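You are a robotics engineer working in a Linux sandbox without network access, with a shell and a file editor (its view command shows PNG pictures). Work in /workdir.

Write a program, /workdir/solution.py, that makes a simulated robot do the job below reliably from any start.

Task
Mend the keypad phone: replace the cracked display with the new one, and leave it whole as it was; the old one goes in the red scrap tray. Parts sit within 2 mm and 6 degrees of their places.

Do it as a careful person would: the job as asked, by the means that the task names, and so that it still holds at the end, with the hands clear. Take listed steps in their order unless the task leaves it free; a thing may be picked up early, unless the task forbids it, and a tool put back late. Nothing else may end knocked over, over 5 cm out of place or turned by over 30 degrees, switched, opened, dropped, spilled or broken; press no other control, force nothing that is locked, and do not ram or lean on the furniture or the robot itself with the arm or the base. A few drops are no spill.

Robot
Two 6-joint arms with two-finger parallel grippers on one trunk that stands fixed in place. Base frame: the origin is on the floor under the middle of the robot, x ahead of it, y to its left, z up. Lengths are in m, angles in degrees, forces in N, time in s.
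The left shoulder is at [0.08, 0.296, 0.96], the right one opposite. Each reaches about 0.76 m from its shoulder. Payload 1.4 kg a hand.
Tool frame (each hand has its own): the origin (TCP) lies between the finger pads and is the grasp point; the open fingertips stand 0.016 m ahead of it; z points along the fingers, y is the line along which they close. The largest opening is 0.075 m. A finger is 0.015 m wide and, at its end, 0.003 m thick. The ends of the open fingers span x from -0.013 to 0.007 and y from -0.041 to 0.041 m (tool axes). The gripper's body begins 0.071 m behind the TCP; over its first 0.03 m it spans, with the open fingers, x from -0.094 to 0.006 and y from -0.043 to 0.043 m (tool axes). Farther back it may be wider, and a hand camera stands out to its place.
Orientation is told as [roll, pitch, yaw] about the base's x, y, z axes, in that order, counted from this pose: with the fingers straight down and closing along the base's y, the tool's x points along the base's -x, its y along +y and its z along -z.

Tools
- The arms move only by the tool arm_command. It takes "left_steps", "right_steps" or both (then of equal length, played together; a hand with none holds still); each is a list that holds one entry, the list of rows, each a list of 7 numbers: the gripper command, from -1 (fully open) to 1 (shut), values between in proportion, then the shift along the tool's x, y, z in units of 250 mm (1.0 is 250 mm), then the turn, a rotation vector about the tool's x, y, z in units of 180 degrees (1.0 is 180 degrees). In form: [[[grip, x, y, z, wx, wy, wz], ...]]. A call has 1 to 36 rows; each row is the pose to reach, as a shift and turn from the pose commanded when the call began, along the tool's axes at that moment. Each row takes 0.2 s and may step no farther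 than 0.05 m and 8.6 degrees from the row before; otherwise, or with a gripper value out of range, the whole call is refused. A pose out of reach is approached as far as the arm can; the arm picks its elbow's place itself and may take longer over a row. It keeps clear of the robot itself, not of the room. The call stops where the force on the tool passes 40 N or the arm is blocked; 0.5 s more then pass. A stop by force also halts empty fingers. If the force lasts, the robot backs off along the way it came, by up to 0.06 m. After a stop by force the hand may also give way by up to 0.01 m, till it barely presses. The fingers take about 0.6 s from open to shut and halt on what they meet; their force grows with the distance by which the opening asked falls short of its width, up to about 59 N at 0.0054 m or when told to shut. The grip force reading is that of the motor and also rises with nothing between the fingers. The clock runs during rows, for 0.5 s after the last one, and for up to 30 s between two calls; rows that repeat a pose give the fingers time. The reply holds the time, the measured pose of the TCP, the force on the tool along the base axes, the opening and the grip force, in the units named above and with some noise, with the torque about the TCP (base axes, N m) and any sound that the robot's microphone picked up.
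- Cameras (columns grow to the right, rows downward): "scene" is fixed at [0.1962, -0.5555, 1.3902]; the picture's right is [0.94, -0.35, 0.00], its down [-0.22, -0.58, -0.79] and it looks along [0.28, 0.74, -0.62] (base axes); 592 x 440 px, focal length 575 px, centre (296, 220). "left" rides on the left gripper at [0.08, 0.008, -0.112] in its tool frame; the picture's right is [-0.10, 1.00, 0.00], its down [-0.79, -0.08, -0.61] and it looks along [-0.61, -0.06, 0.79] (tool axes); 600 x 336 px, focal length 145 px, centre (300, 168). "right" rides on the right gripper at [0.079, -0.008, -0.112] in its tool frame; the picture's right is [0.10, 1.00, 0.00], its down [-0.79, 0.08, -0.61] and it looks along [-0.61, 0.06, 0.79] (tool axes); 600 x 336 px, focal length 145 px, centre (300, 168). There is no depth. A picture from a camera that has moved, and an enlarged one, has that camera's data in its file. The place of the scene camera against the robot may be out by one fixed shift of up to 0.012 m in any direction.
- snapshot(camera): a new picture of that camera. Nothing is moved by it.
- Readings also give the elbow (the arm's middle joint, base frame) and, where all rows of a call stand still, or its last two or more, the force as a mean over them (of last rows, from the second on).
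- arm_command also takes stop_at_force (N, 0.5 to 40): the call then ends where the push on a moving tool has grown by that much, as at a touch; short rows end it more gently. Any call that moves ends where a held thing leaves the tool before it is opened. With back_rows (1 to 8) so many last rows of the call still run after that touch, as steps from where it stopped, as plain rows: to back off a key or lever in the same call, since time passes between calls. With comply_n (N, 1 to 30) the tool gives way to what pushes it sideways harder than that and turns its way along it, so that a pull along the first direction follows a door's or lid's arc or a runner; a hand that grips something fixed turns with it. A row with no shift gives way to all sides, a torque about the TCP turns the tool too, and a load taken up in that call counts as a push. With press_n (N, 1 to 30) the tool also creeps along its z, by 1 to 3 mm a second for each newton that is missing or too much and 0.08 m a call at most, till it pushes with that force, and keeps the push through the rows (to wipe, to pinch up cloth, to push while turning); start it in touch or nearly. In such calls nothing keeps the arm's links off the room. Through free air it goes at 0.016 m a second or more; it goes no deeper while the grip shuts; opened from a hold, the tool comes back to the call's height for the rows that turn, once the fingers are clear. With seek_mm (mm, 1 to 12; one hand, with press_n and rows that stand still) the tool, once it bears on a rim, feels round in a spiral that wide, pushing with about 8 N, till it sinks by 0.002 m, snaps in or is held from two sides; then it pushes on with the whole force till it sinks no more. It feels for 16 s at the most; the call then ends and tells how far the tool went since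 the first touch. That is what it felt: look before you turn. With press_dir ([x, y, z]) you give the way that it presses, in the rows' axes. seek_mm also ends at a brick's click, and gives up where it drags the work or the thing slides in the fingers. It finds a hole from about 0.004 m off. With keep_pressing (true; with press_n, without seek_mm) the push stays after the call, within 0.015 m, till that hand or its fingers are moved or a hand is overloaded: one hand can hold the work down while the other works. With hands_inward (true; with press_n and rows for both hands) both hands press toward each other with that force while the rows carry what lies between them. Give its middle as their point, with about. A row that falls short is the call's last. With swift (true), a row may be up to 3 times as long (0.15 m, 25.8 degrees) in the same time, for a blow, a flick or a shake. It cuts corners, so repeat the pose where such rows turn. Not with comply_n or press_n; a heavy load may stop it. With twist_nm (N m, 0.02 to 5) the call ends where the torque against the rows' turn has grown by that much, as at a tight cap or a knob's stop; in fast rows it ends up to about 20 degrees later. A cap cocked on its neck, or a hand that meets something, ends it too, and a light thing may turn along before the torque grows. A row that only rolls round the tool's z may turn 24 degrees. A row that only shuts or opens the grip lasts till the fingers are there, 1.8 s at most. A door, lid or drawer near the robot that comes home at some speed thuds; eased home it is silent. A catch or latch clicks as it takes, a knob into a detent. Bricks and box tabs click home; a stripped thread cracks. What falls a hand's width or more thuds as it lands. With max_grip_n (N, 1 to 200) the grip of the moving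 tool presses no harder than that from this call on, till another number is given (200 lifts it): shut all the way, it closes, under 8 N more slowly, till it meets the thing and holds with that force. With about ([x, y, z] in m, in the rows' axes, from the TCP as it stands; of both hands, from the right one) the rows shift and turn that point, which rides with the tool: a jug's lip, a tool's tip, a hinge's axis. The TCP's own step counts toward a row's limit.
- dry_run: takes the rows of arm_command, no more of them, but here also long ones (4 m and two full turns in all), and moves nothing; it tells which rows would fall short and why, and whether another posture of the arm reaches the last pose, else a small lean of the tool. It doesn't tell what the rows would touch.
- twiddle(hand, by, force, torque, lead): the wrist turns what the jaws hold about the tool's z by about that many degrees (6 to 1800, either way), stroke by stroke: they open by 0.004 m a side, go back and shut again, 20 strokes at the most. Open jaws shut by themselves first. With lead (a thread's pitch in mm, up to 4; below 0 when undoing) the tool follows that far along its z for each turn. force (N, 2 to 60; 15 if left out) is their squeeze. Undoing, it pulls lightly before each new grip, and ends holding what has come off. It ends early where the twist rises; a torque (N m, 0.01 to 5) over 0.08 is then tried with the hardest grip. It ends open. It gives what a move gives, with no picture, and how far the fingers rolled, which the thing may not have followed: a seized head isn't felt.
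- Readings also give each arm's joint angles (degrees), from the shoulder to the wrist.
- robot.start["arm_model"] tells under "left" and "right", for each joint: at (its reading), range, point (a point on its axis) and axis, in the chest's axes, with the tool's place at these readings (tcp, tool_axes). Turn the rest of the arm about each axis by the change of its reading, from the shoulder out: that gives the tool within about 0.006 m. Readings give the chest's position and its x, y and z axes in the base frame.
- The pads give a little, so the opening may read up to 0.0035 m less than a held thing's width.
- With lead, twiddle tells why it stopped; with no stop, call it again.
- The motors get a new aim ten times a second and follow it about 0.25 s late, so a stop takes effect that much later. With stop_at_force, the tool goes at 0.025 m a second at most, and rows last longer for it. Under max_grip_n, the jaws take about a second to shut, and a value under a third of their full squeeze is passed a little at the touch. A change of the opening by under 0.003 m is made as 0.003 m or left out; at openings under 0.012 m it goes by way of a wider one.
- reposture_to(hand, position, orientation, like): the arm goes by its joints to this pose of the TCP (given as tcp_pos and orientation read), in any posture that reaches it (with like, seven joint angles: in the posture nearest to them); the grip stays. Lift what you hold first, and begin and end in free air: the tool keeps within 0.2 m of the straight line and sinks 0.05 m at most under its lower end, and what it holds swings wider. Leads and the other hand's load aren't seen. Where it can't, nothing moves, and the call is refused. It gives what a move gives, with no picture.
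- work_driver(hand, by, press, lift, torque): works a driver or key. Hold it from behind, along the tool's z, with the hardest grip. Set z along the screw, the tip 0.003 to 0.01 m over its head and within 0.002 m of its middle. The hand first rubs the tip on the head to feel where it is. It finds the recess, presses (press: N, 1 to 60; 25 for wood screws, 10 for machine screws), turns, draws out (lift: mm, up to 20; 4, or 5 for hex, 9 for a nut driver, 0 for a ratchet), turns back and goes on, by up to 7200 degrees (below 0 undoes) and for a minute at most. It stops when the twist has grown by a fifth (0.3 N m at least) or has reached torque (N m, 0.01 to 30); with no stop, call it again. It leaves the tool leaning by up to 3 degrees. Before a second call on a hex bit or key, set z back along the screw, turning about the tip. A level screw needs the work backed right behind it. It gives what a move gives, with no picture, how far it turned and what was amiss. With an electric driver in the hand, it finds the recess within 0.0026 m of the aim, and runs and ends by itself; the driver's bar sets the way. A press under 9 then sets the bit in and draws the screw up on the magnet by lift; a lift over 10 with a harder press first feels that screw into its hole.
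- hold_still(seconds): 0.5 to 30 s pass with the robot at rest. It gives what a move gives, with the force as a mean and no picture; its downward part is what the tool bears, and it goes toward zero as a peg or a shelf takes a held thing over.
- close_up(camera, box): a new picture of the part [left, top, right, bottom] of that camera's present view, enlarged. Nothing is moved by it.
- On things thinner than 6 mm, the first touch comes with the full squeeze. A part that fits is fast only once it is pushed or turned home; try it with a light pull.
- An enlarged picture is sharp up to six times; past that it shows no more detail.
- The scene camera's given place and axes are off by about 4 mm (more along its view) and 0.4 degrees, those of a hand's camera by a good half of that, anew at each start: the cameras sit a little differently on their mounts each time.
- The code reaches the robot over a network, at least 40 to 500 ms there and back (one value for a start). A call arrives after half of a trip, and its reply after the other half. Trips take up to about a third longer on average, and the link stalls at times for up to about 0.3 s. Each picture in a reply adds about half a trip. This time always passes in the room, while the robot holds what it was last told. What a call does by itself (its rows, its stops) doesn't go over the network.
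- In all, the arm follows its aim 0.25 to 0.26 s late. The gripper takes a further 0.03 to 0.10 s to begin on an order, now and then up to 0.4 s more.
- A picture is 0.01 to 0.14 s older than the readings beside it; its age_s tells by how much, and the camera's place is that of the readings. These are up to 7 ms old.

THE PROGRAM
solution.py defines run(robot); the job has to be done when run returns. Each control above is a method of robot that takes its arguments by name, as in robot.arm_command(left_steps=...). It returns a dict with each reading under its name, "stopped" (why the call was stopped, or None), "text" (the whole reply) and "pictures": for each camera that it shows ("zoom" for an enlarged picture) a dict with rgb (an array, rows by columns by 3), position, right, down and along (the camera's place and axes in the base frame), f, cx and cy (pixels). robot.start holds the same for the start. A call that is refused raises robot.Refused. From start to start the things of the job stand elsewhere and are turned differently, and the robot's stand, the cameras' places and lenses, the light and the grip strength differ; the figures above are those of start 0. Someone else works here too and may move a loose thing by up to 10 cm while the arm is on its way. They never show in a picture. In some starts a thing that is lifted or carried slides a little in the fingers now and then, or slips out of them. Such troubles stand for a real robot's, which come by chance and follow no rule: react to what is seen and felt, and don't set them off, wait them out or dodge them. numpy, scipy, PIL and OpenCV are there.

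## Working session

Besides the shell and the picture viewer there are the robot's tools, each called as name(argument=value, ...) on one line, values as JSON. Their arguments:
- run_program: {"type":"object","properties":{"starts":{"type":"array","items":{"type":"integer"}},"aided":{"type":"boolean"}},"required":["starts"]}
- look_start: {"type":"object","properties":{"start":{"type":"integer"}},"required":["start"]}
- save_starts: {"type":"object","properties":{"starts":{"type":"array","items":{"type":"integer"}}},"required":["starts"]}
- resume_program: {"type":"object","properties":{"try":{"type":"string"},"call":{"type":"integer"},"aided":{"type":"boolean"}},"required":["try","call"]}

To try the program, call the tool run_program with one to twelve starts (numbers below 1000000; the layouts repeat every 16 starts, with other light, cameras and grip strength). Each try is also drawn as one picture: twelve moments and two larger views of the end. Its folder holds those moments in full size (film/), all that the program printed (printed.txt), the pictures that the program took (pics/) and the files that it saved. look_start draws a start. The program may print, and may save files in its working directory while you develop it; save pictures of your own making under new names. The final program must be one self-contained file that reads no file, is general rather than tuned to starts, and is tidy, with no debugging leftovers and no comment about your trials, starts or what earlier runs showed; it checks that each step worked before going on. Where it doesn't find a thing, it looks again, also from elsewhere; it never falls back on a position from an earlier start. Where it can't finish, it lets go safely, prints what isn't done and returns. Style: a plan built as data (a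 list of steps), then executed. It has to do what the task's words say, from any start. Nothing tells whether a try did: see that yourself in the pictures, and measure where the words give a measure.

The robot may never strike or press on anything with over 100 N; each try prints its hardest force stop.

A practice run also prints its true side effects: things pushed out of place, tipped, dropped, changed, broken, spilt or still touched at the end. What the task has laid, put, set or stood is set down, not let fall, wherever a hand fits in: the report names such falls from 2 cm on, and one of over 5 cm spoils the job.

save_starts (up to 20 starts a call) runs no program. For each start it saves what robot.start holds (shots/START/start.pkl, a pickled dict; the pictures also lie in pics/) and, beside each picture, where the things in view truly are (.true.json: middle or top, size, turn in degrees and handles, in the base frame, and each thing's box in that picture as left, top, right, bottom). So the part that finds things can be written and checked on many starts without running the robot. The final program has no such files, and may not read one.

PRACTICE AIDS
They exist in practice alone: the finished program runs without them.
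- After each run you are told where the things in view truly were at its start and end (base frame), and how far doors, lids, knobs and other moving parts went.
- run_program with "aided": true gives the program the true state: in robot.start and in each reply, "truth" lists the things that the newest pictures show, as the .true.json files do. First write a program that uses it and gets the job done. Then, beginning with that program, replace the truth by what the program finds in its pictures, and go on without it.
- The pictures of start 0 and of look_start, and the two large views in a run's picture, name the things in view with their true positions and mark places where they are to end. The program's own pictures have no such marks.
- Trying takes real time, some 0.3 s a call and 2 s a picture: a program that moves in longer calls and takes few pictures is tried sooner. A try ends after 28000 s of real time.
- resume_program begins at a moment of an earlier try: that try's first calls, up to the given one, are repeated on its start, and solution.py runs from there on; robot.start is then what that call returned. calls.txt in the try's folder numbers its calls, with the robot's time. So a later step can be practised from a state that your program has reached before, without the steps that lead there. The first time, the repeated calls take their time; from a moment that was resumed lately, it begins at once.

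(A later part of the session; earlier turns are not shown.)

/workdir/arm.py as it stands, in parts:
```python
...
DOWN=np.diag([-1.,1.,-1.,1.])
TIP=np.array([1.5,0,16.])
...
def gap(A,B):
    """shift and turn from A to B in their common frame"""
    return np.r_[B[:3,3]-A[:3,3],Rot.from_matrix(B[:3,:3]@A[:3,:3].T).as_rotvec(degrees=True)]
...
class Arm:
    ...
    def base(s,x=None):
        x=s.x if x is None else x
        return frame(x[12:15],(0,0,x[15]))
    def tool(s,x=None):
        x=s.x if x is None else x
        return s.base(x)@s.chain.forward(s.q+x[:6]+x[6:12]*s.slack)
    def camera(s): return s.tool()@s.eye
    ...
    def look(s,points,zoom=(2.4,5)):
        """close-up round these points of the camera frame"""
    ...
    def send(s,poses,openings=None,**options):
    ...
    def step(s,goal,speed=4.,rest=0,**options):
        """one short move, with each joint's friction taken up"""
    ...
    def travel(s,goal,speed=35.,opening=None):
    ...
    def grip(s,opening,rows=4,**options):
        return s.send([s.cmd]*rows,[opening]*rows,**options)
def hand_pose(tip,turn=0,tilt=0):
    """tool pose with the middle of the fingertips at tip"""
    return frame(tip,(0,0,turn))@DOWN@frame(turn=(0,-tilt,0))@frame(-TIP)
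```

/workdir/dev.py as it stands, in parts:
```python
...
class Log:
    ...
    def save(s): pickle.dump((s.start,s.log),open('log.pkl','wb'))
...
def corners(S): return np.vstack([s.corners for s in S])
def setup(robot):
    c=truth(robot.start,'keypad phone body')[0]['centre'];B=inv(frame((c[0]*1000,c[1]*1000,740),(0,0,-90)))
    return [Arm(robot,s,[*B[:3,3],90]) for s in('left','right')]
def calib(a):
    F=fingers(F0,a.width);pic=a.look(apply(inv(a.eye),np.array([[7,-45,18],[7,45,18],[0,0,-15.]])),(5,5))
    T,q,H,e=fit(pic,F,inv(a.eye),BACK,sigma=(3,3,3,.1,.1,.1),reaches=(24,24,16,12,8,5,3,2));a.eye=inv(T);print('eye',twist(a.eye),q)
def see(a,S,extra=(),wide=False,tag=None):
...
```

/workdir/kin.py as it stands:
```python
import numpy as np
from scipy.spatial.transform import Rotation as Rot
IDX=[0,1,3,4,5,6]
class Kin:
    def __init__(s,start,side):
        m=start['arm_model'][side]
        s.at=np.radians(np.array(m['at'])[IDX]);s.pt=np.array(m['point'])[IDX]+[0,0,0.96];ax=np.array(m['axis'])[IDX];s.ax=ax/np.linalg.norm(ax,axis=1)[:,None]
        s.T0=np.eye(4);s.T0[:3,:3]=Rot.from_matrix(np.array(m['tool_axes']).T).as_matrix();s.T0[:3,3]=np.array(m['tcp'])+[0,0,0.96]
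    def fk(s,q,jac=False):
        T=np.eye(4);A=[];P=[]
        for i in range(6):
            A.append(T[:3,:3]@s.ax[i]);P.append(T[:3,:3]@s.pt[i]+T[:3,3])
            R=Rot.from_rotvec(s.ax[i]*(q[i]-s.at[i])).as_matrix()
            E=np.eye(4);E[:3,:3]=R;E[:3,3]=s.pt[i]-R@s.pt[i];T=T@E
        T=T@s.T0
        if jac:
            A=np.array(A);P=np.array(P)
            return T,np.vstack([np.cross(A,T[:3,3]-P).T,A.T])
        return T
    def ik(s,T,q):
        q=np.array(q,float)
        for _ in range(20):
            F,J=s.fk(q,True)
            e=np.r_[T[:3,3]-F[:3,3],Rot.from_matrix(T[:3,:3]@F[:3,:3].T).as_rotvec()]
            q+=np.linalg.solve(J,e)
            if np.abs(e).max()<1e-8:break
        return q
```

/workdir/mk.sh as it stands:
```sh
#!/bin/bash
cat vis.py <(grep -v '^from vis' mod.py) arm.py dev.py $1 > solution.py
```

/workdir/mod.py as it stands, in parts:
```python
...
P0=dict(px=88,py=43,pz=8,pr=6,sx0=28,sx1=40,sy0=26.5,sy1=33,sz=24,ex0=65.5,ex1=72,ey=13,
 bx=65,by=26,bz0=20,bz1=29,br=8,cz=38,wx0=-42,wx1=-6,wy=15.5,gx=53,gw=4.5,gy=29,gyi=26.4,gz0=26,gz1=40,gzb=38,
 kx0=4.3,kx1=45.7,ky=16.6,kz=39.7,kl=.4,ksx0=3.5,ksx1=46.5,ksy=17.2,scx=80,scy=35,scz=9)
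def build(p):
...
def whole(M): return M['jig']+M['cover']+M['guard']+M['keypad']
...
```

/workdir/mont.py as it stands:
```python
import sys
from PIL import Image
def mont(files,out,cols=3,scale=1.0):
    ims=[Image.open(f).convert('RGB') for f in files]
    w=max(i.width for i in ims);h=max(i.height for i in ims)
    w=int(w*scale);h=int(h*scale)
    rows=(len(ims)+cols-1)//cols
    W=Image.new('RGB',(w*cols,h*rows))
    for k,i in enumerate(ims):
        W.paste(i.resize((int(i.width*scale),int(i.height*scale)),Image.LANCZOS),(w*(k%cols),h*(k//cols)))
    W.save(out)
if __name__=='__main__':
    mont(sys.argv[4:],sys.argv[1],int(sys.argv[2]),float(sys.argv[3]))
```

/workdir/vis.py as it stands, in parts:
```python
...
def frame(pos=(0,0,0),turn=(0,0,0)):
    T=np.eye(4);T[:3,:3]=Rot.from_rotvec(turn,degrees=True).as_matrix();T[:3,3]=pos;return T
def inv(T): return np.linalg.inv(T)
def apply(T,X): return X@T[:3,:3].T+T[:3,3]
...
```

```bash
cd /workdir && cat arm.py dev.py e1.py e2.py
```

```text
JOINTS=[0,1,3,4,5,6]
DOWN=np.diag([-1.,1.,-1.,1.])
TIP=np.array([1.5,0,16.])
OPEN=75.
def read_pose(reply,side):
    T=frame(np.array(reply[side+'_tcp_pos'])*1000)
    T[:3,:3]=Rot.from_euler('xyz',reply[side+'_orientation'],degrees=True).as_matrix()
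    return T@DOWN
def gap(A,B):
    """shift and turn from A to B in their common frame"""
    return np.r_[B[:3,3]-A[:3,3],Rot.from_matrix(B[:3,:3]@A[:3,:3].T).as_rotvec(degrees=True)]
def rotation(v):
    a=np.linalg.norm(v)+1e-15;x,y,z=v/a;K=np.array([[0,-z,y],[z,0,-x],[-y,x,0]])
    return np.eye(3)+np.sin(a)*K+(1-np.cos(a))*K@K
class Chain:
    def __init__(s,start,side):
        m=start['arm_model'][side];chest=np.array([0,0,start['chest position'][2]])
        s.at=np.array(m['at'])[JOINTS];s.limits=np.array(m['range'])[JOINTS]
        s.points=(np.array(m['point'])[JOINTS]+chest)*1000;ax=np.array(m['axis'])[JOINTS];s.axes=ax/np.linalg.norm(ax,axis=1)[:,None]
        s.home=frame((np.array(m['tcp'])+chest)*1000);s.home[:3,:3]=Rot.from_matrix(np.array(m['tool_axes']).T).as_matrix()
    def forward(s,q,jac=False):
        R=np.eye(3);p=np.zeros(3);A=[];P=[]
        for ax,pt,a in zip(s.axes,s.points,np.radians(q-s.at)):
            A.append(R@ax);P.append(R@pt+p);R=R@rotation(ax*a);p=P[-1]-R@pt
        T=np.eye(4);T[:3,:3]=R;T[:3,3]=p;T=T@s.home
        if not jac: return T
        A=np.array(A)
        return T,np.vstack([np.cross(A,T[:3,3]-P).T*np.pi/180,A.T])
    def solve(s,T,q):
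        q=np.array(q,float);w=np.array([1,1,1,3,3,3.])
        for _ in range(50):
            F,J=s.forward(q,True);e=gap(F,T)*w;J=J*w[:,None]
            if np.abs(e).max()<1e-3: return q,True
            d=np.linalg.solve(J.T@J+1e-3*np.eye(6),J.T@e);q+=d*min(1,15/np.abs(d).max())
        return q,False
class Arm:
    DEAD=np.array([.25,1.1,.45,.7,.45,.5])
    def __init__(s,robot,side,base):
        s.robot=robot;s.side=side;s.chain=Chain(robot.start,side)
        s.cmd=read_pose(robot.start,side);s.q=s.chain.at.copy();s.slack=np.zeros(6);s.opening=OPEN
        s.x=np.r_[np.zeros(6),.15,np.zeros(5),base]
        s.P=np.diag(np.r_[1,2,3,3,2,2,np.full(6,.07),15,15,10,2]**2)
        s.take(robot.start)
        s.qc=s.q.copy();s.edge=np.array([-s.DEAD,s.DEAD])
        s.eye_given=inv(s.cmd)@Picture(robot.start['pictures'][side]).pose;s.eye=s.eye_given.copy()
    def moved(s,q):
        d=q-s.q;s.q=q;s.slack=np.clip(s.slack-d/.15,-1,1)
        s.P[:6,:6]+=np.diag(.04**2*np.minimum(1,np.abs(d)/.3)+.03**2*np.abs(d))
    def take(s,reply):
        s.reply=reply;s.width=reply[s.side+'_grip_width']*1000;s.squeeze=reply[s.side+'_grip_force']
        s.force=np.array(reply[s.side+'_force'])
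        s.moved(s.chain.solve(read_pose(reply,s.side),np.array(reply[s.side+'_joint angles'])[JOINTS])[0])
    def base(s,x=None):
        x=s.x if x is None else x
        return frame(x[12:15],(0,0,x[15]))
    def tool(s,x=None):
        x=s.x if x is None else x
        return s.base(x)@s.chain.forward(s.q+x[:6]+x[6:12]*s.slack)
    def camera(s): return s.tool()@s.eye
    def joints_for(s,T,seed=None):
        q,ok=s.chain.solve(inv(s.base())@T,(s.q if seed is None else seed)+s.x[:6])
        q=q-s.x[:6];b=s.x[6:12]
        slack=np.clip(s.slack-(q-b*s.slack-s.q)/.05,-1,1)
        return q-b*slack,ok
    def look(s,points,zoom=(2.4,5)):
        """close-up round these points of the camera frame"""
        p=s.robot.start['pictures'][s.side];size=np.array(p['rgb'].shape[1::-1])
        uv=[p['cx'],p['cy']]+p['f']*points[:,:2]/np.maximum(points[:,2:],30)
        half=size/2/np.clip((size/(np.ptp(uv,axis=0)+10)).min(),*zoom)
        mid=np.clip((uv.min(0)+uv.max(0))/2,half,size-half)
        reply=s.robot.close_up(camera=s.side,box=[int(round(v)) for v in np.r_[mid-half,mid+half]])
        pic=Picture(reply['pictures']['zoom'])
        return pic
    def correct(s,seen,H,place,loose=False):
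        """seen: the thing's pose in the camera. Gives its place in the jig frame."""
        def placed(u): return place@frame((u[16],u[17],0),(0,0,u[18]))
        def miss(u): return twist(inv(seen)@inv(s.tool(u[:16])@s.eye)@placed(u))
        u0=np.r_[s.x,0,0,0];P=np.zeros((19,19));P[:16,:16]=s.P;P[16:,16:]=np.eye(3)*(1e4 if loose else 0)
        R=np.linalg.inv(H)+np.diag([.05,.05,.05,.05,.05,.05])**2;u=u0
        for _ in range(3):
            r=miss(u);J=np.array([(miss(u+d)-r)/.01 for d in np.eye(19)*.01]).T
            K=P@J.T@np.linalg.inv(J@P@J.T+R);u=u0-K@(r+J@(u0-u))
        s.x=u[:16];s.P=((np.eye(19)-K@J)@P)[:16,:16]
        return placed(u)
    def send(s,poses,openings=None,**options):
        openings=[s.opening]*len(poses) if openings is None else openings
        for k in range(0,len(poses),36):
            rows=[]
            for T,w in zip(poses[k:k+36],openings[k:k+36]):
                d=twist(inv(s.cmd)@T);rows.append([float(v) for v in(1-2*w/OPEN,*(d[:3]/250),*(d[3:]/180))])
            s.take(s.robot.arm_command(**{s.side+'_steps':[rows]},**options))
            s.cmd=T;s.opening=w
        s.qc=s.chain.solve(s.cmd,s.q)[0]
        return s.reply['stopped']
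    def step(s,goal,speed=4.,rest=0,**options):
        """one short move, with each joint's friction taken up"""
        q0=s.q.copy();e=s.joints_for(goal)[0]-q0
        way=np.where(np.abs(e)>.06,np.sign(e),0);side=(way>0).astype(int);j=np.arange(6)
        lag=np.where(way!=0,s.edge[side,j],s.qc-q0);e=e*np.abs(way)
        n=int(np.ceil(max(np.linalg.norm(gap(s.tool(),goal)[:3])/speed,np.abs(e).max()/5,2)))
        path=[q0+lag+e*k/n for k in range(n+1)];path[0]=(path[0]+s.qc)/2
        stopped=s.send([s.chain.forward(q) for q in path+[path[-1]]*rest],**options)
        s.edge[side,j]+=.6*np.abs(way)*(s.qc-s.q-s.edge[side,j])
        return stopped
    def travel(s,goal,speed=35.,opening=None):
        q=s.joints_for(goal)[0];way=np.sign(q-s.q);side=(way>0).astype(int)
        end=s.chain.forward(q+np.where(np.abs(q-s.q)>1,s.edge[side,np.arange(6)],s.edge.mean(0)))
        d=gap(s.cmd,end);n=int(np.ceil(1.3*max(np.linalg.norm(d[:3])/speed,np.linalg.norm(d[3:])/8,1)))
        t=np.arange(1,n+1)/n;t=t-.04*np.sin(2*np.pi*t);poses=[]
        for k in t:
            T=frame(turn=d[3:]*k)@s.cmd;T[:3,3]=s.cmd[:3,3]+d[:3]*k;poses.append(T)
        if opening is not None: s.opening=opening
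        return s.send(poses)
    def grip(s,opening,rows=4,**options):
        return s.send([s.cmd]*rows,[opening]*rows,**options)
def hand_pose(tip,turn=0,tilt=0):
    """tool pose with the middle of the fingertips at tip"""
    return frame(tip,(0,0,turn))@DOWN@frame(turn=(0,-tilt,0))@frame(-TIP)
import pickle,time
from PIL import Image
np.set_printoptions(suppress=True,linewidth=200,precision=2)
class Log:
    def __init__(s,robot): s.r=robot;s.start=robot.start;s.log=[];s.Refused=robot.Refused
    def __getattr__(s,n):
        f=getattr(s.r,n)
        def g(**kw):
            r=f(**kw);s.log.append((n,kw,r));return r
        return g
    def note(s,x): s.log.append(('note',x,None))
    def save(s): pickle.dump((s.start,s.log),open('log.pkl','wb'))
def truth(rep,name): return [t for t in rep['truth'] if t['name']==name]
def corners(S): return np.vstack([s.corners for s in S])
def setup(robot):
    c=truth(robot.start,'keypad phone body')[0]['centre'];B=inv(frame((c[0]*1000,c[1]*1000,740),(0,0,-90)))
    return [Arm(robot,s,[*B[:3,3],90]) for s in('left','right')]
def calib(a):
    F=fingers(F0,a.width);pic=a.look(apply(inv(a.eye),np.array([[7,-45,18],[7,45,18],[0,0,-15.]])),(5,5))
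    T,q,H,e=fit(pic,F,inv(a.eye),BACK,sigma=(3,3,3,.1,.1,.1),reaches=(24,24,16,12,8,5,3,2));a.eye=inv(T);print('eye',twist(a.eye),q)
def see(a,S,extra=(),wide=False,tag=None):
    M=build(P0);pic=a.look(apply(inv(a.camera()),corners(M['jig'])));T=inv(a.camera())
    oth=[(M['table'],None),(fingers(F0,a.width),inv(a.eye))]+list(extra)
    if wide: T=coarse(pic,S,T,oth,span=30,step=2,yaws=(-6,-4,-2,0,2,4,6),blur=3)[1]
    T,q,H,e=fit(pic,S,T,oth,reaches=(12,12,8,8,5,3,2,2) if wide else (8,5,3,2,2))
    before=a.tool();a.correct(T,H,np.eye(4))
    a.robot.note(('view',tag,T,a.eye.copy(),a.width))
    return q,gap(before,a.tool())
def run(robot):
    robot=Log(robot);L,R=setup(robot);W=whole(build(P0))
    R.travel(R.base()@frame((250,-350,960))@DOWN)
    L.travel(hand_pose((-20,-60,150),0,15));calib(L)
    L.travel(hand_pose((0,0,100),0,15));print(*see(L,W,wide=True),L.x)
    rng=np.random.default_rng(1)
    for k in range(6):
        x=rng.uniform(-53,53);tilt=15
        L.travel(hand_pose((x,0,65),0,tilt));print('travel',*see(L,W),gap(hand_pose((x,0,65),0,tilt),L.tool()))
        for z in(55,55,55,55,55,55,55,48,48,48):
            G=hand_pose((x,0,z),0,tilt);L.step(G);e0=gap(G,L.tool());q,d=see(L,W)
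            print(z,'pred',e0,'seen',gap(G@frame(TIP),L.tool()@frame(TIP)),round(q,2),L.qc-L.q)
        L.travel(hand_pose((x,-30,100),0,tilt))
    print(L.x,L.edge)
    robot.save()
def run(robot):
    robot=Log(robot);L,R=setup(robot);W=whole(build(P0))
    R.travel(R.base()@frame((250,-350,960))@DOWN)
    L.travel(hand_pose((-20,-30,150),0,15))
    L.travel(hand_pose((0,0,80),0,15))
    C0=L.cmd.copy();q0=L.qc.copy();F=L.chain.forward;rng=np.random.default_rng(0)
    def up(C,h): return frame((0,0,h))@C
    def vert(n,h=15): return lambda C,q:[up(C,h/2),up(C,h),up(C,h),up(C,h)]+[up(C,h*(1-k/n)) for k in range(1,n+1)]
    def diag(n,b): 
        b=np.array(b,float)
        return lambda C,q:[F(q+b/2),F(q+b),F(q+b),F(q+b)]+[F(q+b*(1-k/n)) for k in range(1,n+1)]
    def dith(n,a,per=2,end=0.):
        a=np.array(a,float)
        return lambda C,q:[F(q+a*(end+(1-end)*(1-k/n))*(-1)**(k//per)) for k in range(n)]+[C]
    prof=dict(v5=vert(5),v15=vert(15),v1=vert(1),v30=vert(6,30),d6=diag(6,[1.5,-4,-3,4,2,2]),d2=diag(2,[1.5,-4,-3,4,2,2]),d20=diag(20,[1.5,-4,-3,4,2,2]),
       z2=dith(24,[.6,-1.8,-1,1.4,1,1]),z1=dith(24,[.8,-2.4,-1.4,1.9,1.4,1.4],1),z3=dith(35,[.5,-1.5,-.8,1.2,.8,.8],2,.4))
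    for name,f in prof.items():
        E=[];D=[];Q=[]
        for k in range(13):
            d=rng.uniform(-1.5,1.5,3);C=frame(d)@C0;q=L.chain.solve(C,q0)[0]
            L.send(f(C,q));e=gap(C@frame(TIP),F(L.q)@frame(TIP))
            if k: E.append(e);D.append(d);Q.append(q-L.q)
        E=np.array(E);print(name,'mean',E.mean(0)[:3],'sd',E.std(0),'lag',np.mean(Q,0),np.std(Q,0))
    robot.save()
```

```bash
cd /workdir && ls runs/* | head -80; cat shots/11/pics/*scene.true.json | head -c 5000; cat reach.py
```

```text
runs/002_start6:
calls.txt
film
film.png
pics
printed.txt
solution.py
z_nd.png
z_ph.png
z_s1.png
z_s2.png
z_s3.png
z_s4.png
z_s5.png
z_s6.png
z_s7.png
z_s8.png
z_s9.png

runs/003_start0:
calls.txt
film
film.png
pics
printed.txt
solution.py

runs/004_start0:
calls.txt
film
film.png
log.pkl
pics
printed.txt
solution.py

runs/005_start11:
calls.txt
film
film.png
log.pkl
pics
printed.txt
solution.py

runs/005_start2:
calls.txt
film
film.png
log.pkl
pics
printed.txt
solution.py

runs/005_start9:
calls.txt
film
film.png
log.pkl
pics
printed.txt
solution.py

runs/006_start11:
calls.txt
film
film.png
log.pkl
pics
printed.txt
solution.py

runs/007_start3:
calls.txt
film
film.png
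log.pkl
pics
printed.txt
solution.py
{"time_s": 0.0, "things": [{"name": "new display", "centre": [0.344, 0.187, 0.755], "size": [0.038, 0.033, 0.005], "yaw": -89.0, "tilt": 0, "foot_top_z": [0.753, 0.758], "box": [274, 324, 312, 356]}, {"name": "keypad", "centre": [0.45, 0.01, 0.775], "size": [0.046, 0.038, 0.009], "yaw": -90.0, "tilt": 0, "foot_top_z": [0.77, 0.78], "box": [280, 213, 313, 236]}, {"name": "keypad phone body", "centre": [0.45, 0.035, 0.766], "size": [0.13, 0.052, 0.012], "yaw": -90.0, "tilt": 0, "foot_top_z": [0.76, 0.773], "box": [250, 227, 321, 272]}, {"name": "steel retainer", "centre": [0.45, 0.055, 0.772], "size": [0.053, 0.039, 0.006], "yaw": -90.0, "tilt": 0, "foot_top_z": [0.769, 0.775], "box": [264, 233, 294, 245]}, {"name": "blue front cover", "centre": [0.45, 0.035, 0.774], "size": [0.13, 0.052, 0.009], "yaw": -90.0, "tilt": 0, "foot_top_z": [0.769, 0.778], "box": [250, 207, 323, 268]}, {"name": "yellow guard", "centre": [0.45, 0.088, 0.773], "size": [0.009, 0.058, 0.014], "yaw": -90.0, "tilt": 0, "foot_top_z": [0.766, 0.78], "box": [249, 243, 286, 268]}, {"name": "yellow guard", "centre": [0.45, -0.018, 0.773], "size": [0.009, 0.058, 0.014], "yaw": -90.0, "tilt": 0, "foot_top_z": [0.766, 0.78], "box": [289, 206, 324, 228]}, {"name": "cracked display", "centre": [0.45, 0.059, 0.771], "size": [0.038, 0.033, 0.005], "yaw": -90.0, "tilt": 0, "foot_top_z": [0.769, 0.774], "box": [264, 234, 293, 252]}, {"name": "red scrap tray inside", "top": [0.47, -0.265, 0.744], "size": [0.11, 0.09], "yaw": -90.0}, {"name": "display rest board", "centre": [0.344, 0.187, 0.746], "size": [0.09, 0.08, 0.013], "yaw": -93.0, "tilt": 0, "foot_top_z": [0.74, 0.753], "box": [248, 312, 337, 385]}, {"name": "red scrap tray", "centre": [0.47, -0.265, 0.751], "size": [0.12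, 0.1, 0.022], "yaw": -90.0, "tilt": 0, "foot_top_z": [0.74, 0.762], "box": [333, 133, 404, 180]}, {"name": "phone repair leaflet", "centre": [0.628, 0.09, 0.873], "size": [0.42, 0.193, 0.265], "yaw": -84.0, "tilt": 0, "foot_top_z": [0.74, 1.005], "box": [0, 18, 287, 346]}]}import pickle,json,numpy as np
from kin import *
from base import pose,T_
np.set_printoptions(suppress=True,linewidth=200,precision=0)
st=pickle.load(open('shots/0/start.pkl','rb'))
K={s:Kin(st,s) for s in('left','right')}
LIM=np.array([[-148,173],[-88,118],[14,175],[-88,88],[2,178],[-118,118]])
def ik(side,T):
    k=K[side];sg=1 if side=='left' else -1
    az=np.degrees(np.arctan2(-(T[1,3]-.3*sg)*sg,T[0,3]-.06))
    yaw=np.degrees(np.arctan2(-T[1,0],-T[0,0]))
    q=np.radians([az,50,70,60,90,np.clip(((sg*yaw+az)+180)%360-180,-150,150)])
    for _ in range(60):
        F,J=k.fk(q,True);e=np.r_[T[:3,3]-F[:3,3],.2*Rot.from_matrix(T[:3,:3]@F[:3,:3].T).as_rotvec()];J[3:]*=.2
        d=np.linalg.solve(J.T@J+1e-5*np.eye(6),J.T@e);q+=d*min(1,.3/np.abs(d).max())
        if np.abs(e).max()<1e-5:break
    q=np.degrees(q)
    return q,np.abs(e).max()<1e-3 and ((q>LIM[:,0]+3)&(q<LIM[:,1]-3)).all() and q[2]>38
def tool(p,yaw,tilt):
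    R=pose([0,0,0],[0,0,yaw])[:3,:3]@Rot.from_rotvec([0,-tilt,0],degrees=True).as_matrix()
    return T_(R,np.array(p)-R@[.0015,0,.016])
def opts(pts,yaws=(-90,90)):
    o=[]
    for side in K:
        for yaw in yaws:
            for tilt in sorted(range(-45,50,5),key=abs):
                r=[ik(side,tool(np.array(p)+[0,0,h],yaw,tilt)) for p in pts for h in(0,.04)]
                if all(ok for q,ok in r): o.append(f'{side[0]}{yaw:+.0f}/{tilt}(J3 {min(q[2] for q,_ in r):.0f})');break
    return ' '.join(o)
if __name__=='__main__':
  print(tool([0,0,0],-90,20).round(2)*100)
  seen=set()
  for s in range(16):
    d={t['name']:t for t in json.load(open(f'shots/{s}/pics/000_scene.true.json'))['things']}
    x,y,_=d['keypad phone body']['centre'];nd=d['new display']
    print(s,(x,y),'new',nd['centre'],nd['yaw'],opts([nd['centre']],(nd['yaw'],nd['yaw']+180)))
    if (x,y) in seen: continue
    seen.add((x,y))
    for n,dy in(('g+',.053),('disp',.024),('cover',0),('key',-.025),('g-',-.053)): print('     ',n,opts([[x,y+dy,.772]]))
    print('      tray',opts([[x+.02-.015,y-.3+.02,.746]],(-90,-45,0,45,90)))
```

look_start(start=11)

```text
clock: 0.0
left_tcp_pos: [0.3031, 0.1416, 1.016]
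left_orientation: [-1.4, -0.8, -0.2]
left_force: [0.0, 0.6, 0.8]
left_moment: [0.0, -0.01, 0.01]
left_grip_width: 0.0749
left_grip_force: 0.0
left_joint angles: [28.5, 11.6, 0.0, 83.4, 83.6, 89.2, 28.3]
left_elbow: [0.1241, 0.265, 1.2189]
right_tcp_pos: [0.3153, -0.1278, 0.9667]
right_orientation: [0.6, -2.0, 0.1]
right_force: [-1.0, -0.2, -0.4]
right_moment: [-0.01, -0.02, 0.03]
right_grip_width: 0.0749
right_grip_force: 0.0
right_joint angles: [30.1, 14.1, 0.0, 91.4, 72.4, 90.5, 30.0]
right_elbow: [0.133, -0.258, 1.216]
chest position: [0.0002, 0.0, 0.96]
chest axes: [[1.0, 0.0004, 0.0], [-0.0004, 1.0, 0.0], [0.0, 0.0, 1.0]]
pictures: runs/010_start11/pics/000_scene.png, runs/010_start11/pics/000_right.png, runs/010_start11/pics/000_left.png
```

View /workdir/runs/010_start11/pics/000_scene.png

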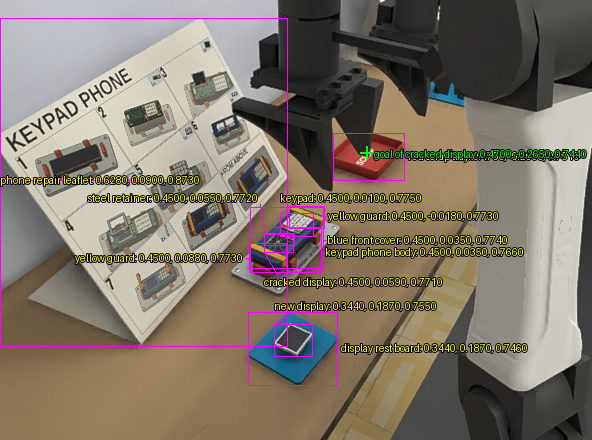

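```bash
cd /workdir && ls runs/009*/pics runs/008*/pics | head -50; cat runs/008*/printed.txt | tail -30
```

```text
runs/008_start11/pics:
000_left.json
000_left.png
000_right.json
000_right.png
000_scene.json
000_scene.png
004_zoom.json
004_zoom.png
006_zoom.json
006_zoom.png
008_zoom.json
008_zoom.png
010_zoom.json
010_zoom.png
013_zoom.json
013_zoom.png
015_zoom.json
015_zoom.png
017_zoom.json
017_zoom.png
019_zoom.json
019_zoom.png
022_zoom.json
022_zoom.png
024_zoom.json
024_zoom.png
026_zoom.json
026_zoom.png
028_zoom.json
028_zoom.png
031_zoom.json
031_zoom.png
034_zoom.json
034_zoom.png
036_zoom.json
036_zoom.png
039_zoom.json
039_zoom.png
041_zoom.json
041_zoom.png
043_zoom.json
043_zoom.png
045_zoom.json
045_zoom.png
048_zoom.json
048_zoom.png
050_zoom.json
050_zoom.png
052_zoom.json
55 pred [-0.64 -1.94 -1.79 -0.28  0.28 -0.06] seen [-1.62 -2.28 -2.61 -0.37  0.37  0.05] 0.95 [-0.25  0.83 -0.7   0.51 -0.4  -0.24]
55 pred [-1.37 -1.54 -0.59 -0.36  0.36 -0.01] seen [-1.42 -1.99 -0.53 -0.37  0.37  0.05] 0.95 [-0.24 -1.22 -0.48  0.06 -0.51 -0.27]
55 pred [ 0.97  0.47  1.62  0.14 -0.02 -0.06] seen [0.39 0.33 1.88 0.14 0.01 0.05] 0.96 [-0.32 -1.08 -0.14 -0.72 -0.62 -0.28]
48 pred [ 0.86  0.98 -1.15  0.09 -0.18  0.08] seen [-0.5   0.84 -1.87  0.02 -0.09  0.2 ] 0.94 [-0.24  0.75 -0.02 -0.19 -0.43 -0.32]
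48 pred [-0.97 -0.6   0.42 -0.21  0.38 -0.17] seen [-1.29 -2.46 -1.19 -0.43  0.52 -0.23] 0.93 [ 0.09 -1.32  0.01 -0.18  0.32 -0.16]
48 pred [ 0.13 -0.96  0.19 -0.16  0.17 -0.15] seen [-0.   -1.21  0.97 -0.08  0.1  -0.11] 0.93 [-0.35 -1.24  0.24 -0.72 -0.52  0.35]
travel 0.9114583333333334 [ 0.69  0.96  2.02  0.23 -0.23  0.05] [-1.34  0.99  0.16 -0.08  0.1   0.56]
55 pred [ 0.24  0.5   3.38  0.49 -0.3   0.23] seen [-0.85 -0.73  2.18  0.24 -0.14  0.22] 0.94 [ 0.13  1.4  -0.18 -0.35 -0.56 -0.36]
55 pred [-1.6  -2.25 -2.18 -0.31  0.21  0.16] seen [-2.25 -3.14 -3.02 -0.53  0.28  0.21] 0.95 [ 0.12  1.11 -0.61  0.21 -0.51 -0.48]
55 pred [-1.78 -2.61 -3.34 -0.47  0.32 -0.01] seen [-2.08 -2.91 -3.59 -0.51  0.32  0.04] 0.95 [ 0.17  1.03 -1.02  0.33  0.35 -0.39]
55 pred [ 0.57  0.31  2.93  0.26 -0.13 -0.07] seen [ 1.19 -0.78  3.19  0.22 -0.12 -0.22] 0.9 [ 0.08 -0.93 -0.82  0.15  0.24 -0.34]
55 pred [ 1.49  2.79  0.78  0.53 -0.29 -0.25] seen [ 0.95  2.77  0.32  0.48 -0.25 -0.16] 0.93 [-0.35  1.05 -0.49 -0.11  0.23 -0.17]
55 pred [ 1.31  0.8   0.47  0.13 -0.12  0.16] seen [ 0.76 -0.69 -0.23 -0.06  0.02  0.16] 0.93 [-0.04 -1.21  0.27  0.25  0.21  0.09]
55 pred [ 0.63 -0.02  0.2   0.04 -0.16 -0.01] seen [ 0.55 -0.61  0.77 -0.01 -0.17  0.02] 0.95 [-0.33 -1.02  0.11  0.27 -0.33 -0.43]
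48 pred [-1.12 -0.93 -2.53 -0.44  0.23 -0.01] seen [-2.51 -1.39 -3.06 -0.56  0.29  0.18] 0.94 [-0.24  0.81  0.23 -0.46  0.49 -0.38]
48 pred [-1.21  1.23  0.14  0.    0.11  0.02] seen [-1.07 -0.19  0.02 -0.11  0.17 -0.08] 0.95 [ 0.19 -1.26 -0.35 -0.67  0.37 -0.24]
48 pred [ 0.93  0.59  1.79  0.32 -0.19 -0.06] seen [ 1.1  -0.28  2.07  0.25 -0.17 -0.17] 0.95 [ 0.09 -0.87  0.27 -0.42 -0.41  0.28]
travel 0.8926056338028169 [ 0.09  0.01  0.46  0.03 -0.01  0.02] [-0.87  2.28 -1.02 -0.07 -0.05  0.  ]
55 pred [ 0.27  1.58  1.68 -0.04 -0.06 -0.06] seen [-0.34  0.02  0.06 -0.27  0.12 -0.03] 0.91 [ 0.18  0.7   0.93 -0.98  0.46  0.32]
55 pred [-0.36 -0.01 -2.06 -0.08  0.12  0.21] seen [-0.16 -1.46 -2.67 -0.2   0.21  0.14] 0.92 [ 0.04 -1.58  0.59 -0.58  0.34  0.1 ]
55 pred [ 0.98  0.15  0.58  0.13 -0.07  0.  ] seen [ 0.64 -0.21  1.14  0.14 -0.08  0.09] 0.9 [-0.37 -1.36 -0.45  0.33 -0.57 -0.54]
55 pred [ 0.1   0.1   1.81  0.1  -0.04 -0.18] seen [-0.7  -0.38  1.28 -0.04  0.04 -0.07] 0.91 [-0.3   0.95 -0.31  0.05 -0.47 -0.28]
55 pred [-0.95  0.69 -0.34 -0.08  0.03  0.12] seen [-0.84 -0.66 -0.94 -0.23  0.15  0.09] 0.9 [ 0.1   0.75 -0.2  -0.84 -0.5   0.18]
55 pred [ 1.95  2.85  1.82  0.66 -0.47 -0.13] seen [ 2.23  2.38  2.17  0.63 -0.48 -0.13] 0.91 [ 0.07 -1.32 -0.19 -0.27 -0.42 -0.22]
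55 pred [ 0.18 -1.55 -1.25 -0.16  0.16 -0.17] seen [-1.19 -2.29 -2.35 -0.3   0.23 -0.05] 0.92 [-0.27  0.86  0.25  0.3   0.39  0.33]
48 pred [-0.9  -2.18 -1.71 -0.29  0.12  0.01] seen [-2.31 -3.71 -3.34 -0.56  0.31  0.14] 0.93 [-0.4   0.87 -0.1  -0.22 -0.47  0.13]
48 pred [-1.26 -0.44 -1.21 -0.06  0.17 -0.06] seen [-2.36 -0.65 -2.05 -0.21  0.27  0.07] 0.93 [-0.17  0.65 -0.45  0.22  0.27 -0.12]
48 pred [ 0.05  1.31  1.96 -0.    0.07  0.17] seen [-0.37 -0.46  0.31 -0.24  0.23  0.15] 0.92 [ 0.22 -1.67  0.08 -0.25 -0.63  0.15]
[  -0.39    0.19    1.03    3.13    1.18   -0.99    0.21    0.15    0.04    0.02    0.08    0.04   37.19 -436.11 -739.06   89.69] [[-0.21 -1.71  0.14 -0.37 -0.54 -0.13]
 [ 0.27  0.62  0.4  -0.11  0.28  0.27]]
```

```bash
cd /workdir && python3 mont.py m.png 2 1.5 runs/008_start11/pics/004_zoom.png runs/008_start11/pics/006_zoom.png runs/008_start11/pics/008_zoom.png runs/008_start11/pics/031_zoom.png; python3 mont.py m2.png 3 1 runs/002_start6/z_s[1-9].png
```

```text
(no output)
```

View /workdir/m.png

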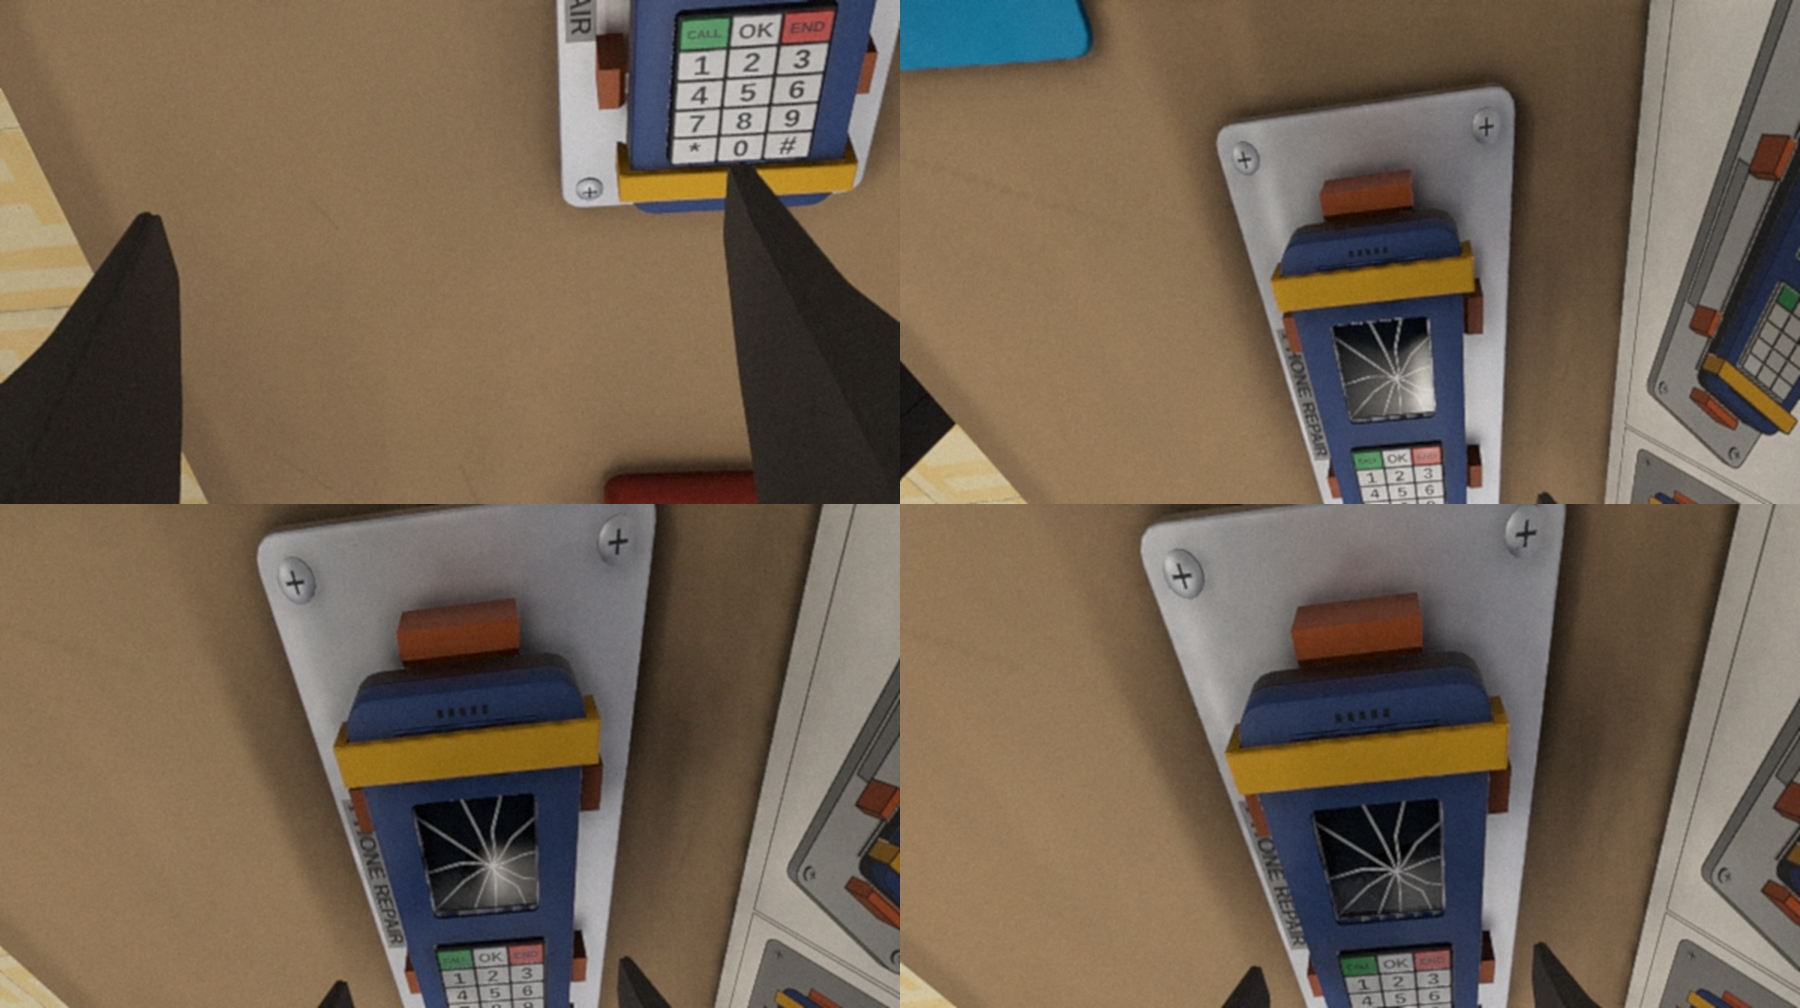

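View /workdir/m2.png

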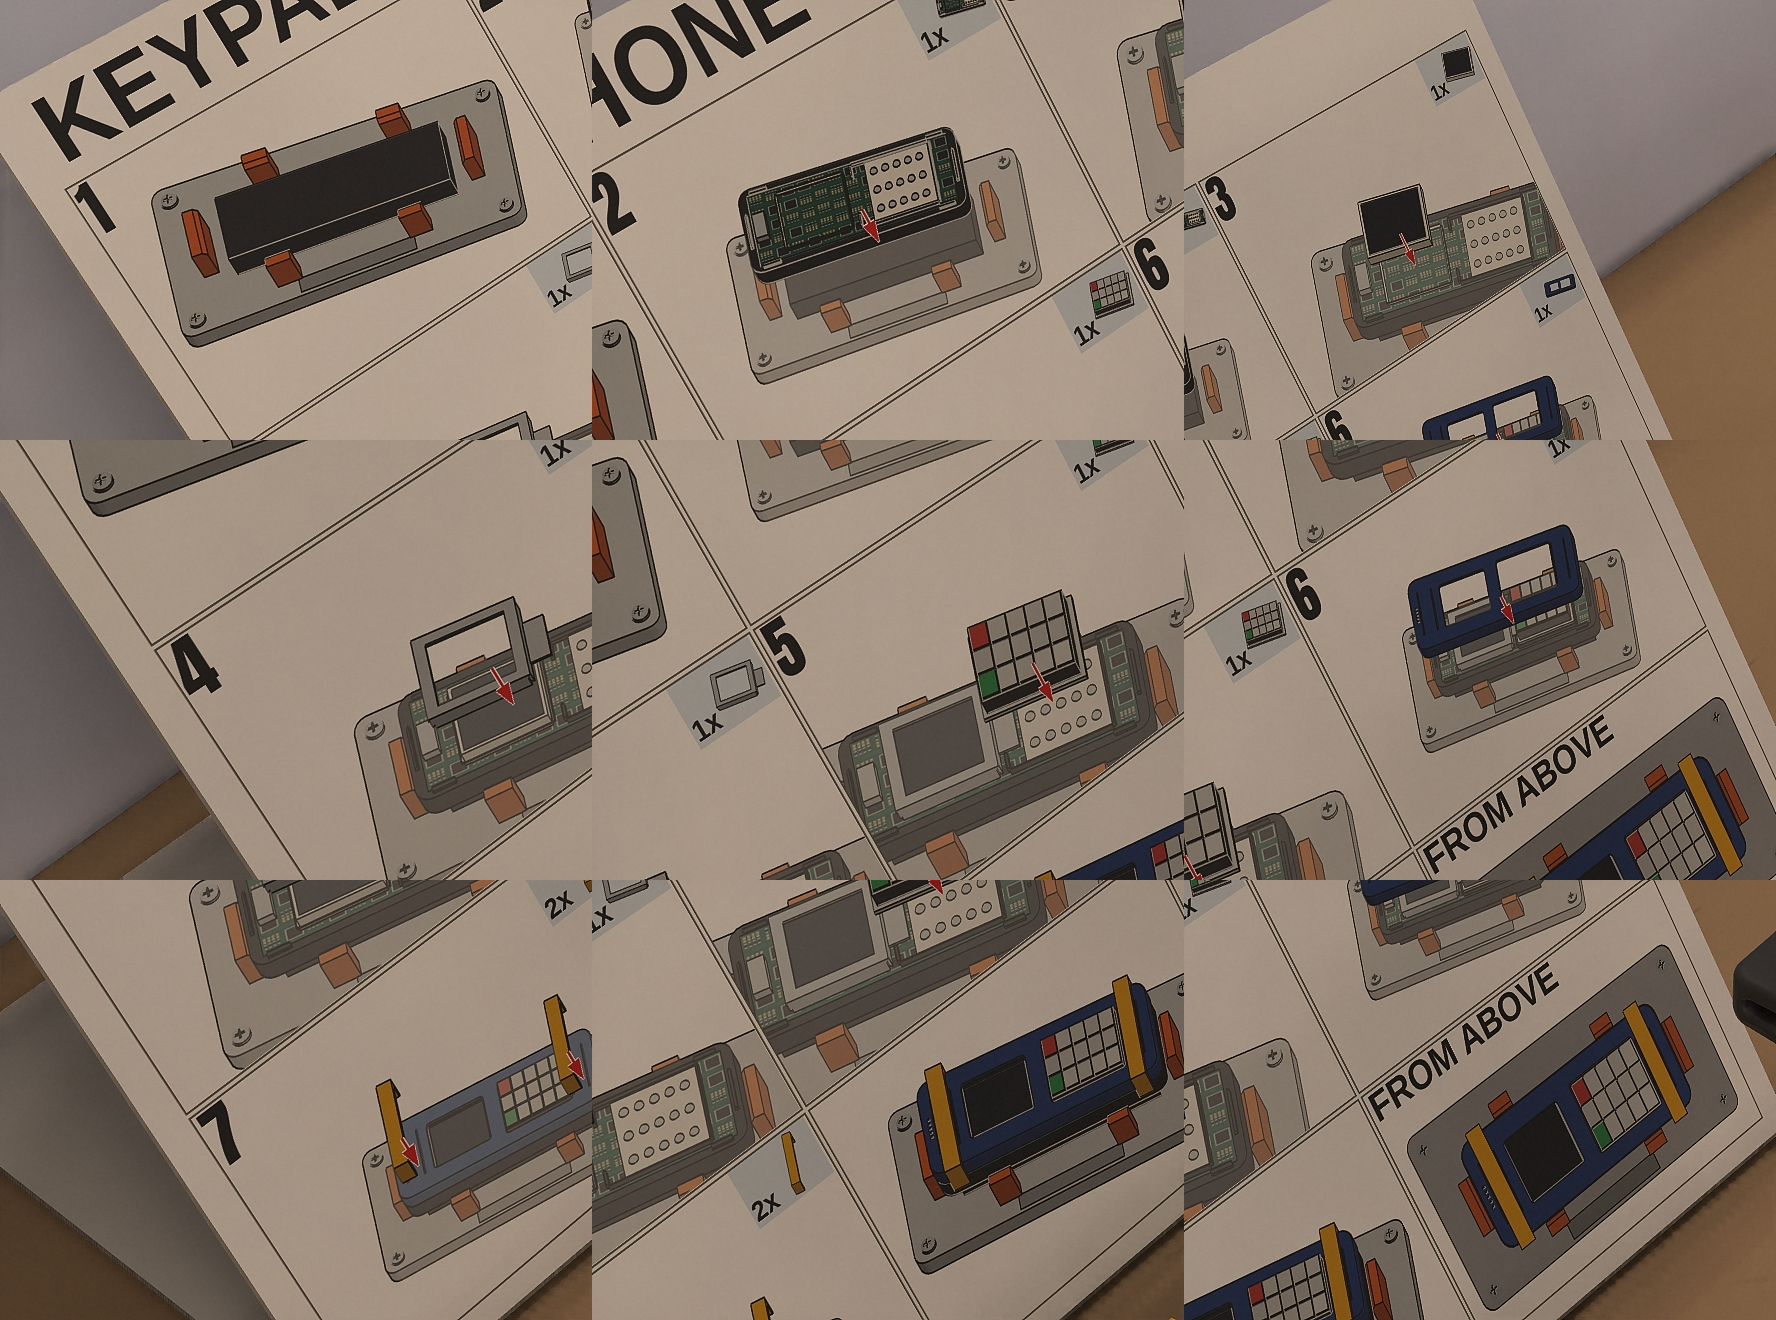

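```bash
cd /workdir && cat > e3.py <<'EOF'
def tipgap(a,G): return gap(G@frame(TIP),a.tool()@frame(TIP))
def lookjig(a,S):
    q,d=see(a,S);return q
def hover(a,G,S,n=2):
    for k in range(n):
        a.travel(frame((0,0,25))@G);lookjig(a,S)
def descend(a,G,S,tol=1.3):
    a.travel(frame((0,0,20))@G,speed=10);lookjig(a,S)
    a.step(G,speed=2);q=lookjig(a,S);print(' at',tipgap(a,G),round(q,2))
    for k in range(3):
        if np.abs(tipgap(a,G)[:3]).max()<tol: break
        a.step(G,speed=2);q=lookjig(a,S);print(' at',tipgap(a,G),round(q,2))
def shot(a,z=5):
    return a.look(apply(inv(a.eye),np.array([[7,-35,18],[7,35,18],[0,0,-5.]])),(z,z))
def run(robot):
    robot=Log(robot);L,R=setup(robot);M=build(P0);W=whole(M)
    R.travel(R.base()@frame((250,-350,960))@DOWN)
    L.travel(hand_pose((-20,-60,150),0,0));calib(L)
    L.travel(hand_pose((0,0,100),0,0));print(*see(L,W,wide=True),L.x)
    jobs=[('g1',(-53,0,30),75,(100,-100),26.3,M['jig']+M['cover']+M['keypad']),('g2',(53,0,30),75,(135,-100),26.3,M['jig']+M['cover']+M['keypad']),('cover',(0,0,30.5),70,(0,-100),29,M['jig'])]
    try:
      for name,p,w,park,foot,S in jobs:
        G=hand_pose(p);L.travel(frame((0,0,50))@G,opening=w);lookjig(L,S)
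        descend(L,G,S);shot(L)
        L.grip(0,rows=6,max_grip_n=15);print(name,L.width,L.squeeze,L.force,tipgap(L,G),L.reply['text'][-200:]);shot(L)
        C=L.cmd.copy()
        for h in(4,8,12,16,20,25):
            L.send([frame((0,0,h))@C]*2);print('  up',h,L.width,L.squeeze,L.force,tipgap(L,G)[:3],L.reply['stopped'])
        shot(L);robot.close_up(camera='scene',box=[0,0,592,440])
        L.travel(frame((0,0,50))@G);print([(t['name'],t['centre']) for t in L.reply['truth'] if 'centre' in t][:9])
        P=hand_pose((*park,p[2]-foot))
        L.travel(frame((0,0,70))@P);L.travel(frame((0,0,15))@P,speed=10);L.step(P,speed=2);print(' park',tipgap(L,P),L.force);shot(L,4)
        L.grip(w);L.travel(frame((0,0,70))@P,speed=10);shot(L,3)
      for x in(-40,0,40,80):
        L.travel(hand_pose((x,0,55)));L.look(apply(inv(L.camera()),corners(M['jig'][-1:])),(4,5))
    finally: robot.save()
EOF
./mk.sh e3.py
```

```text
(no output)
```

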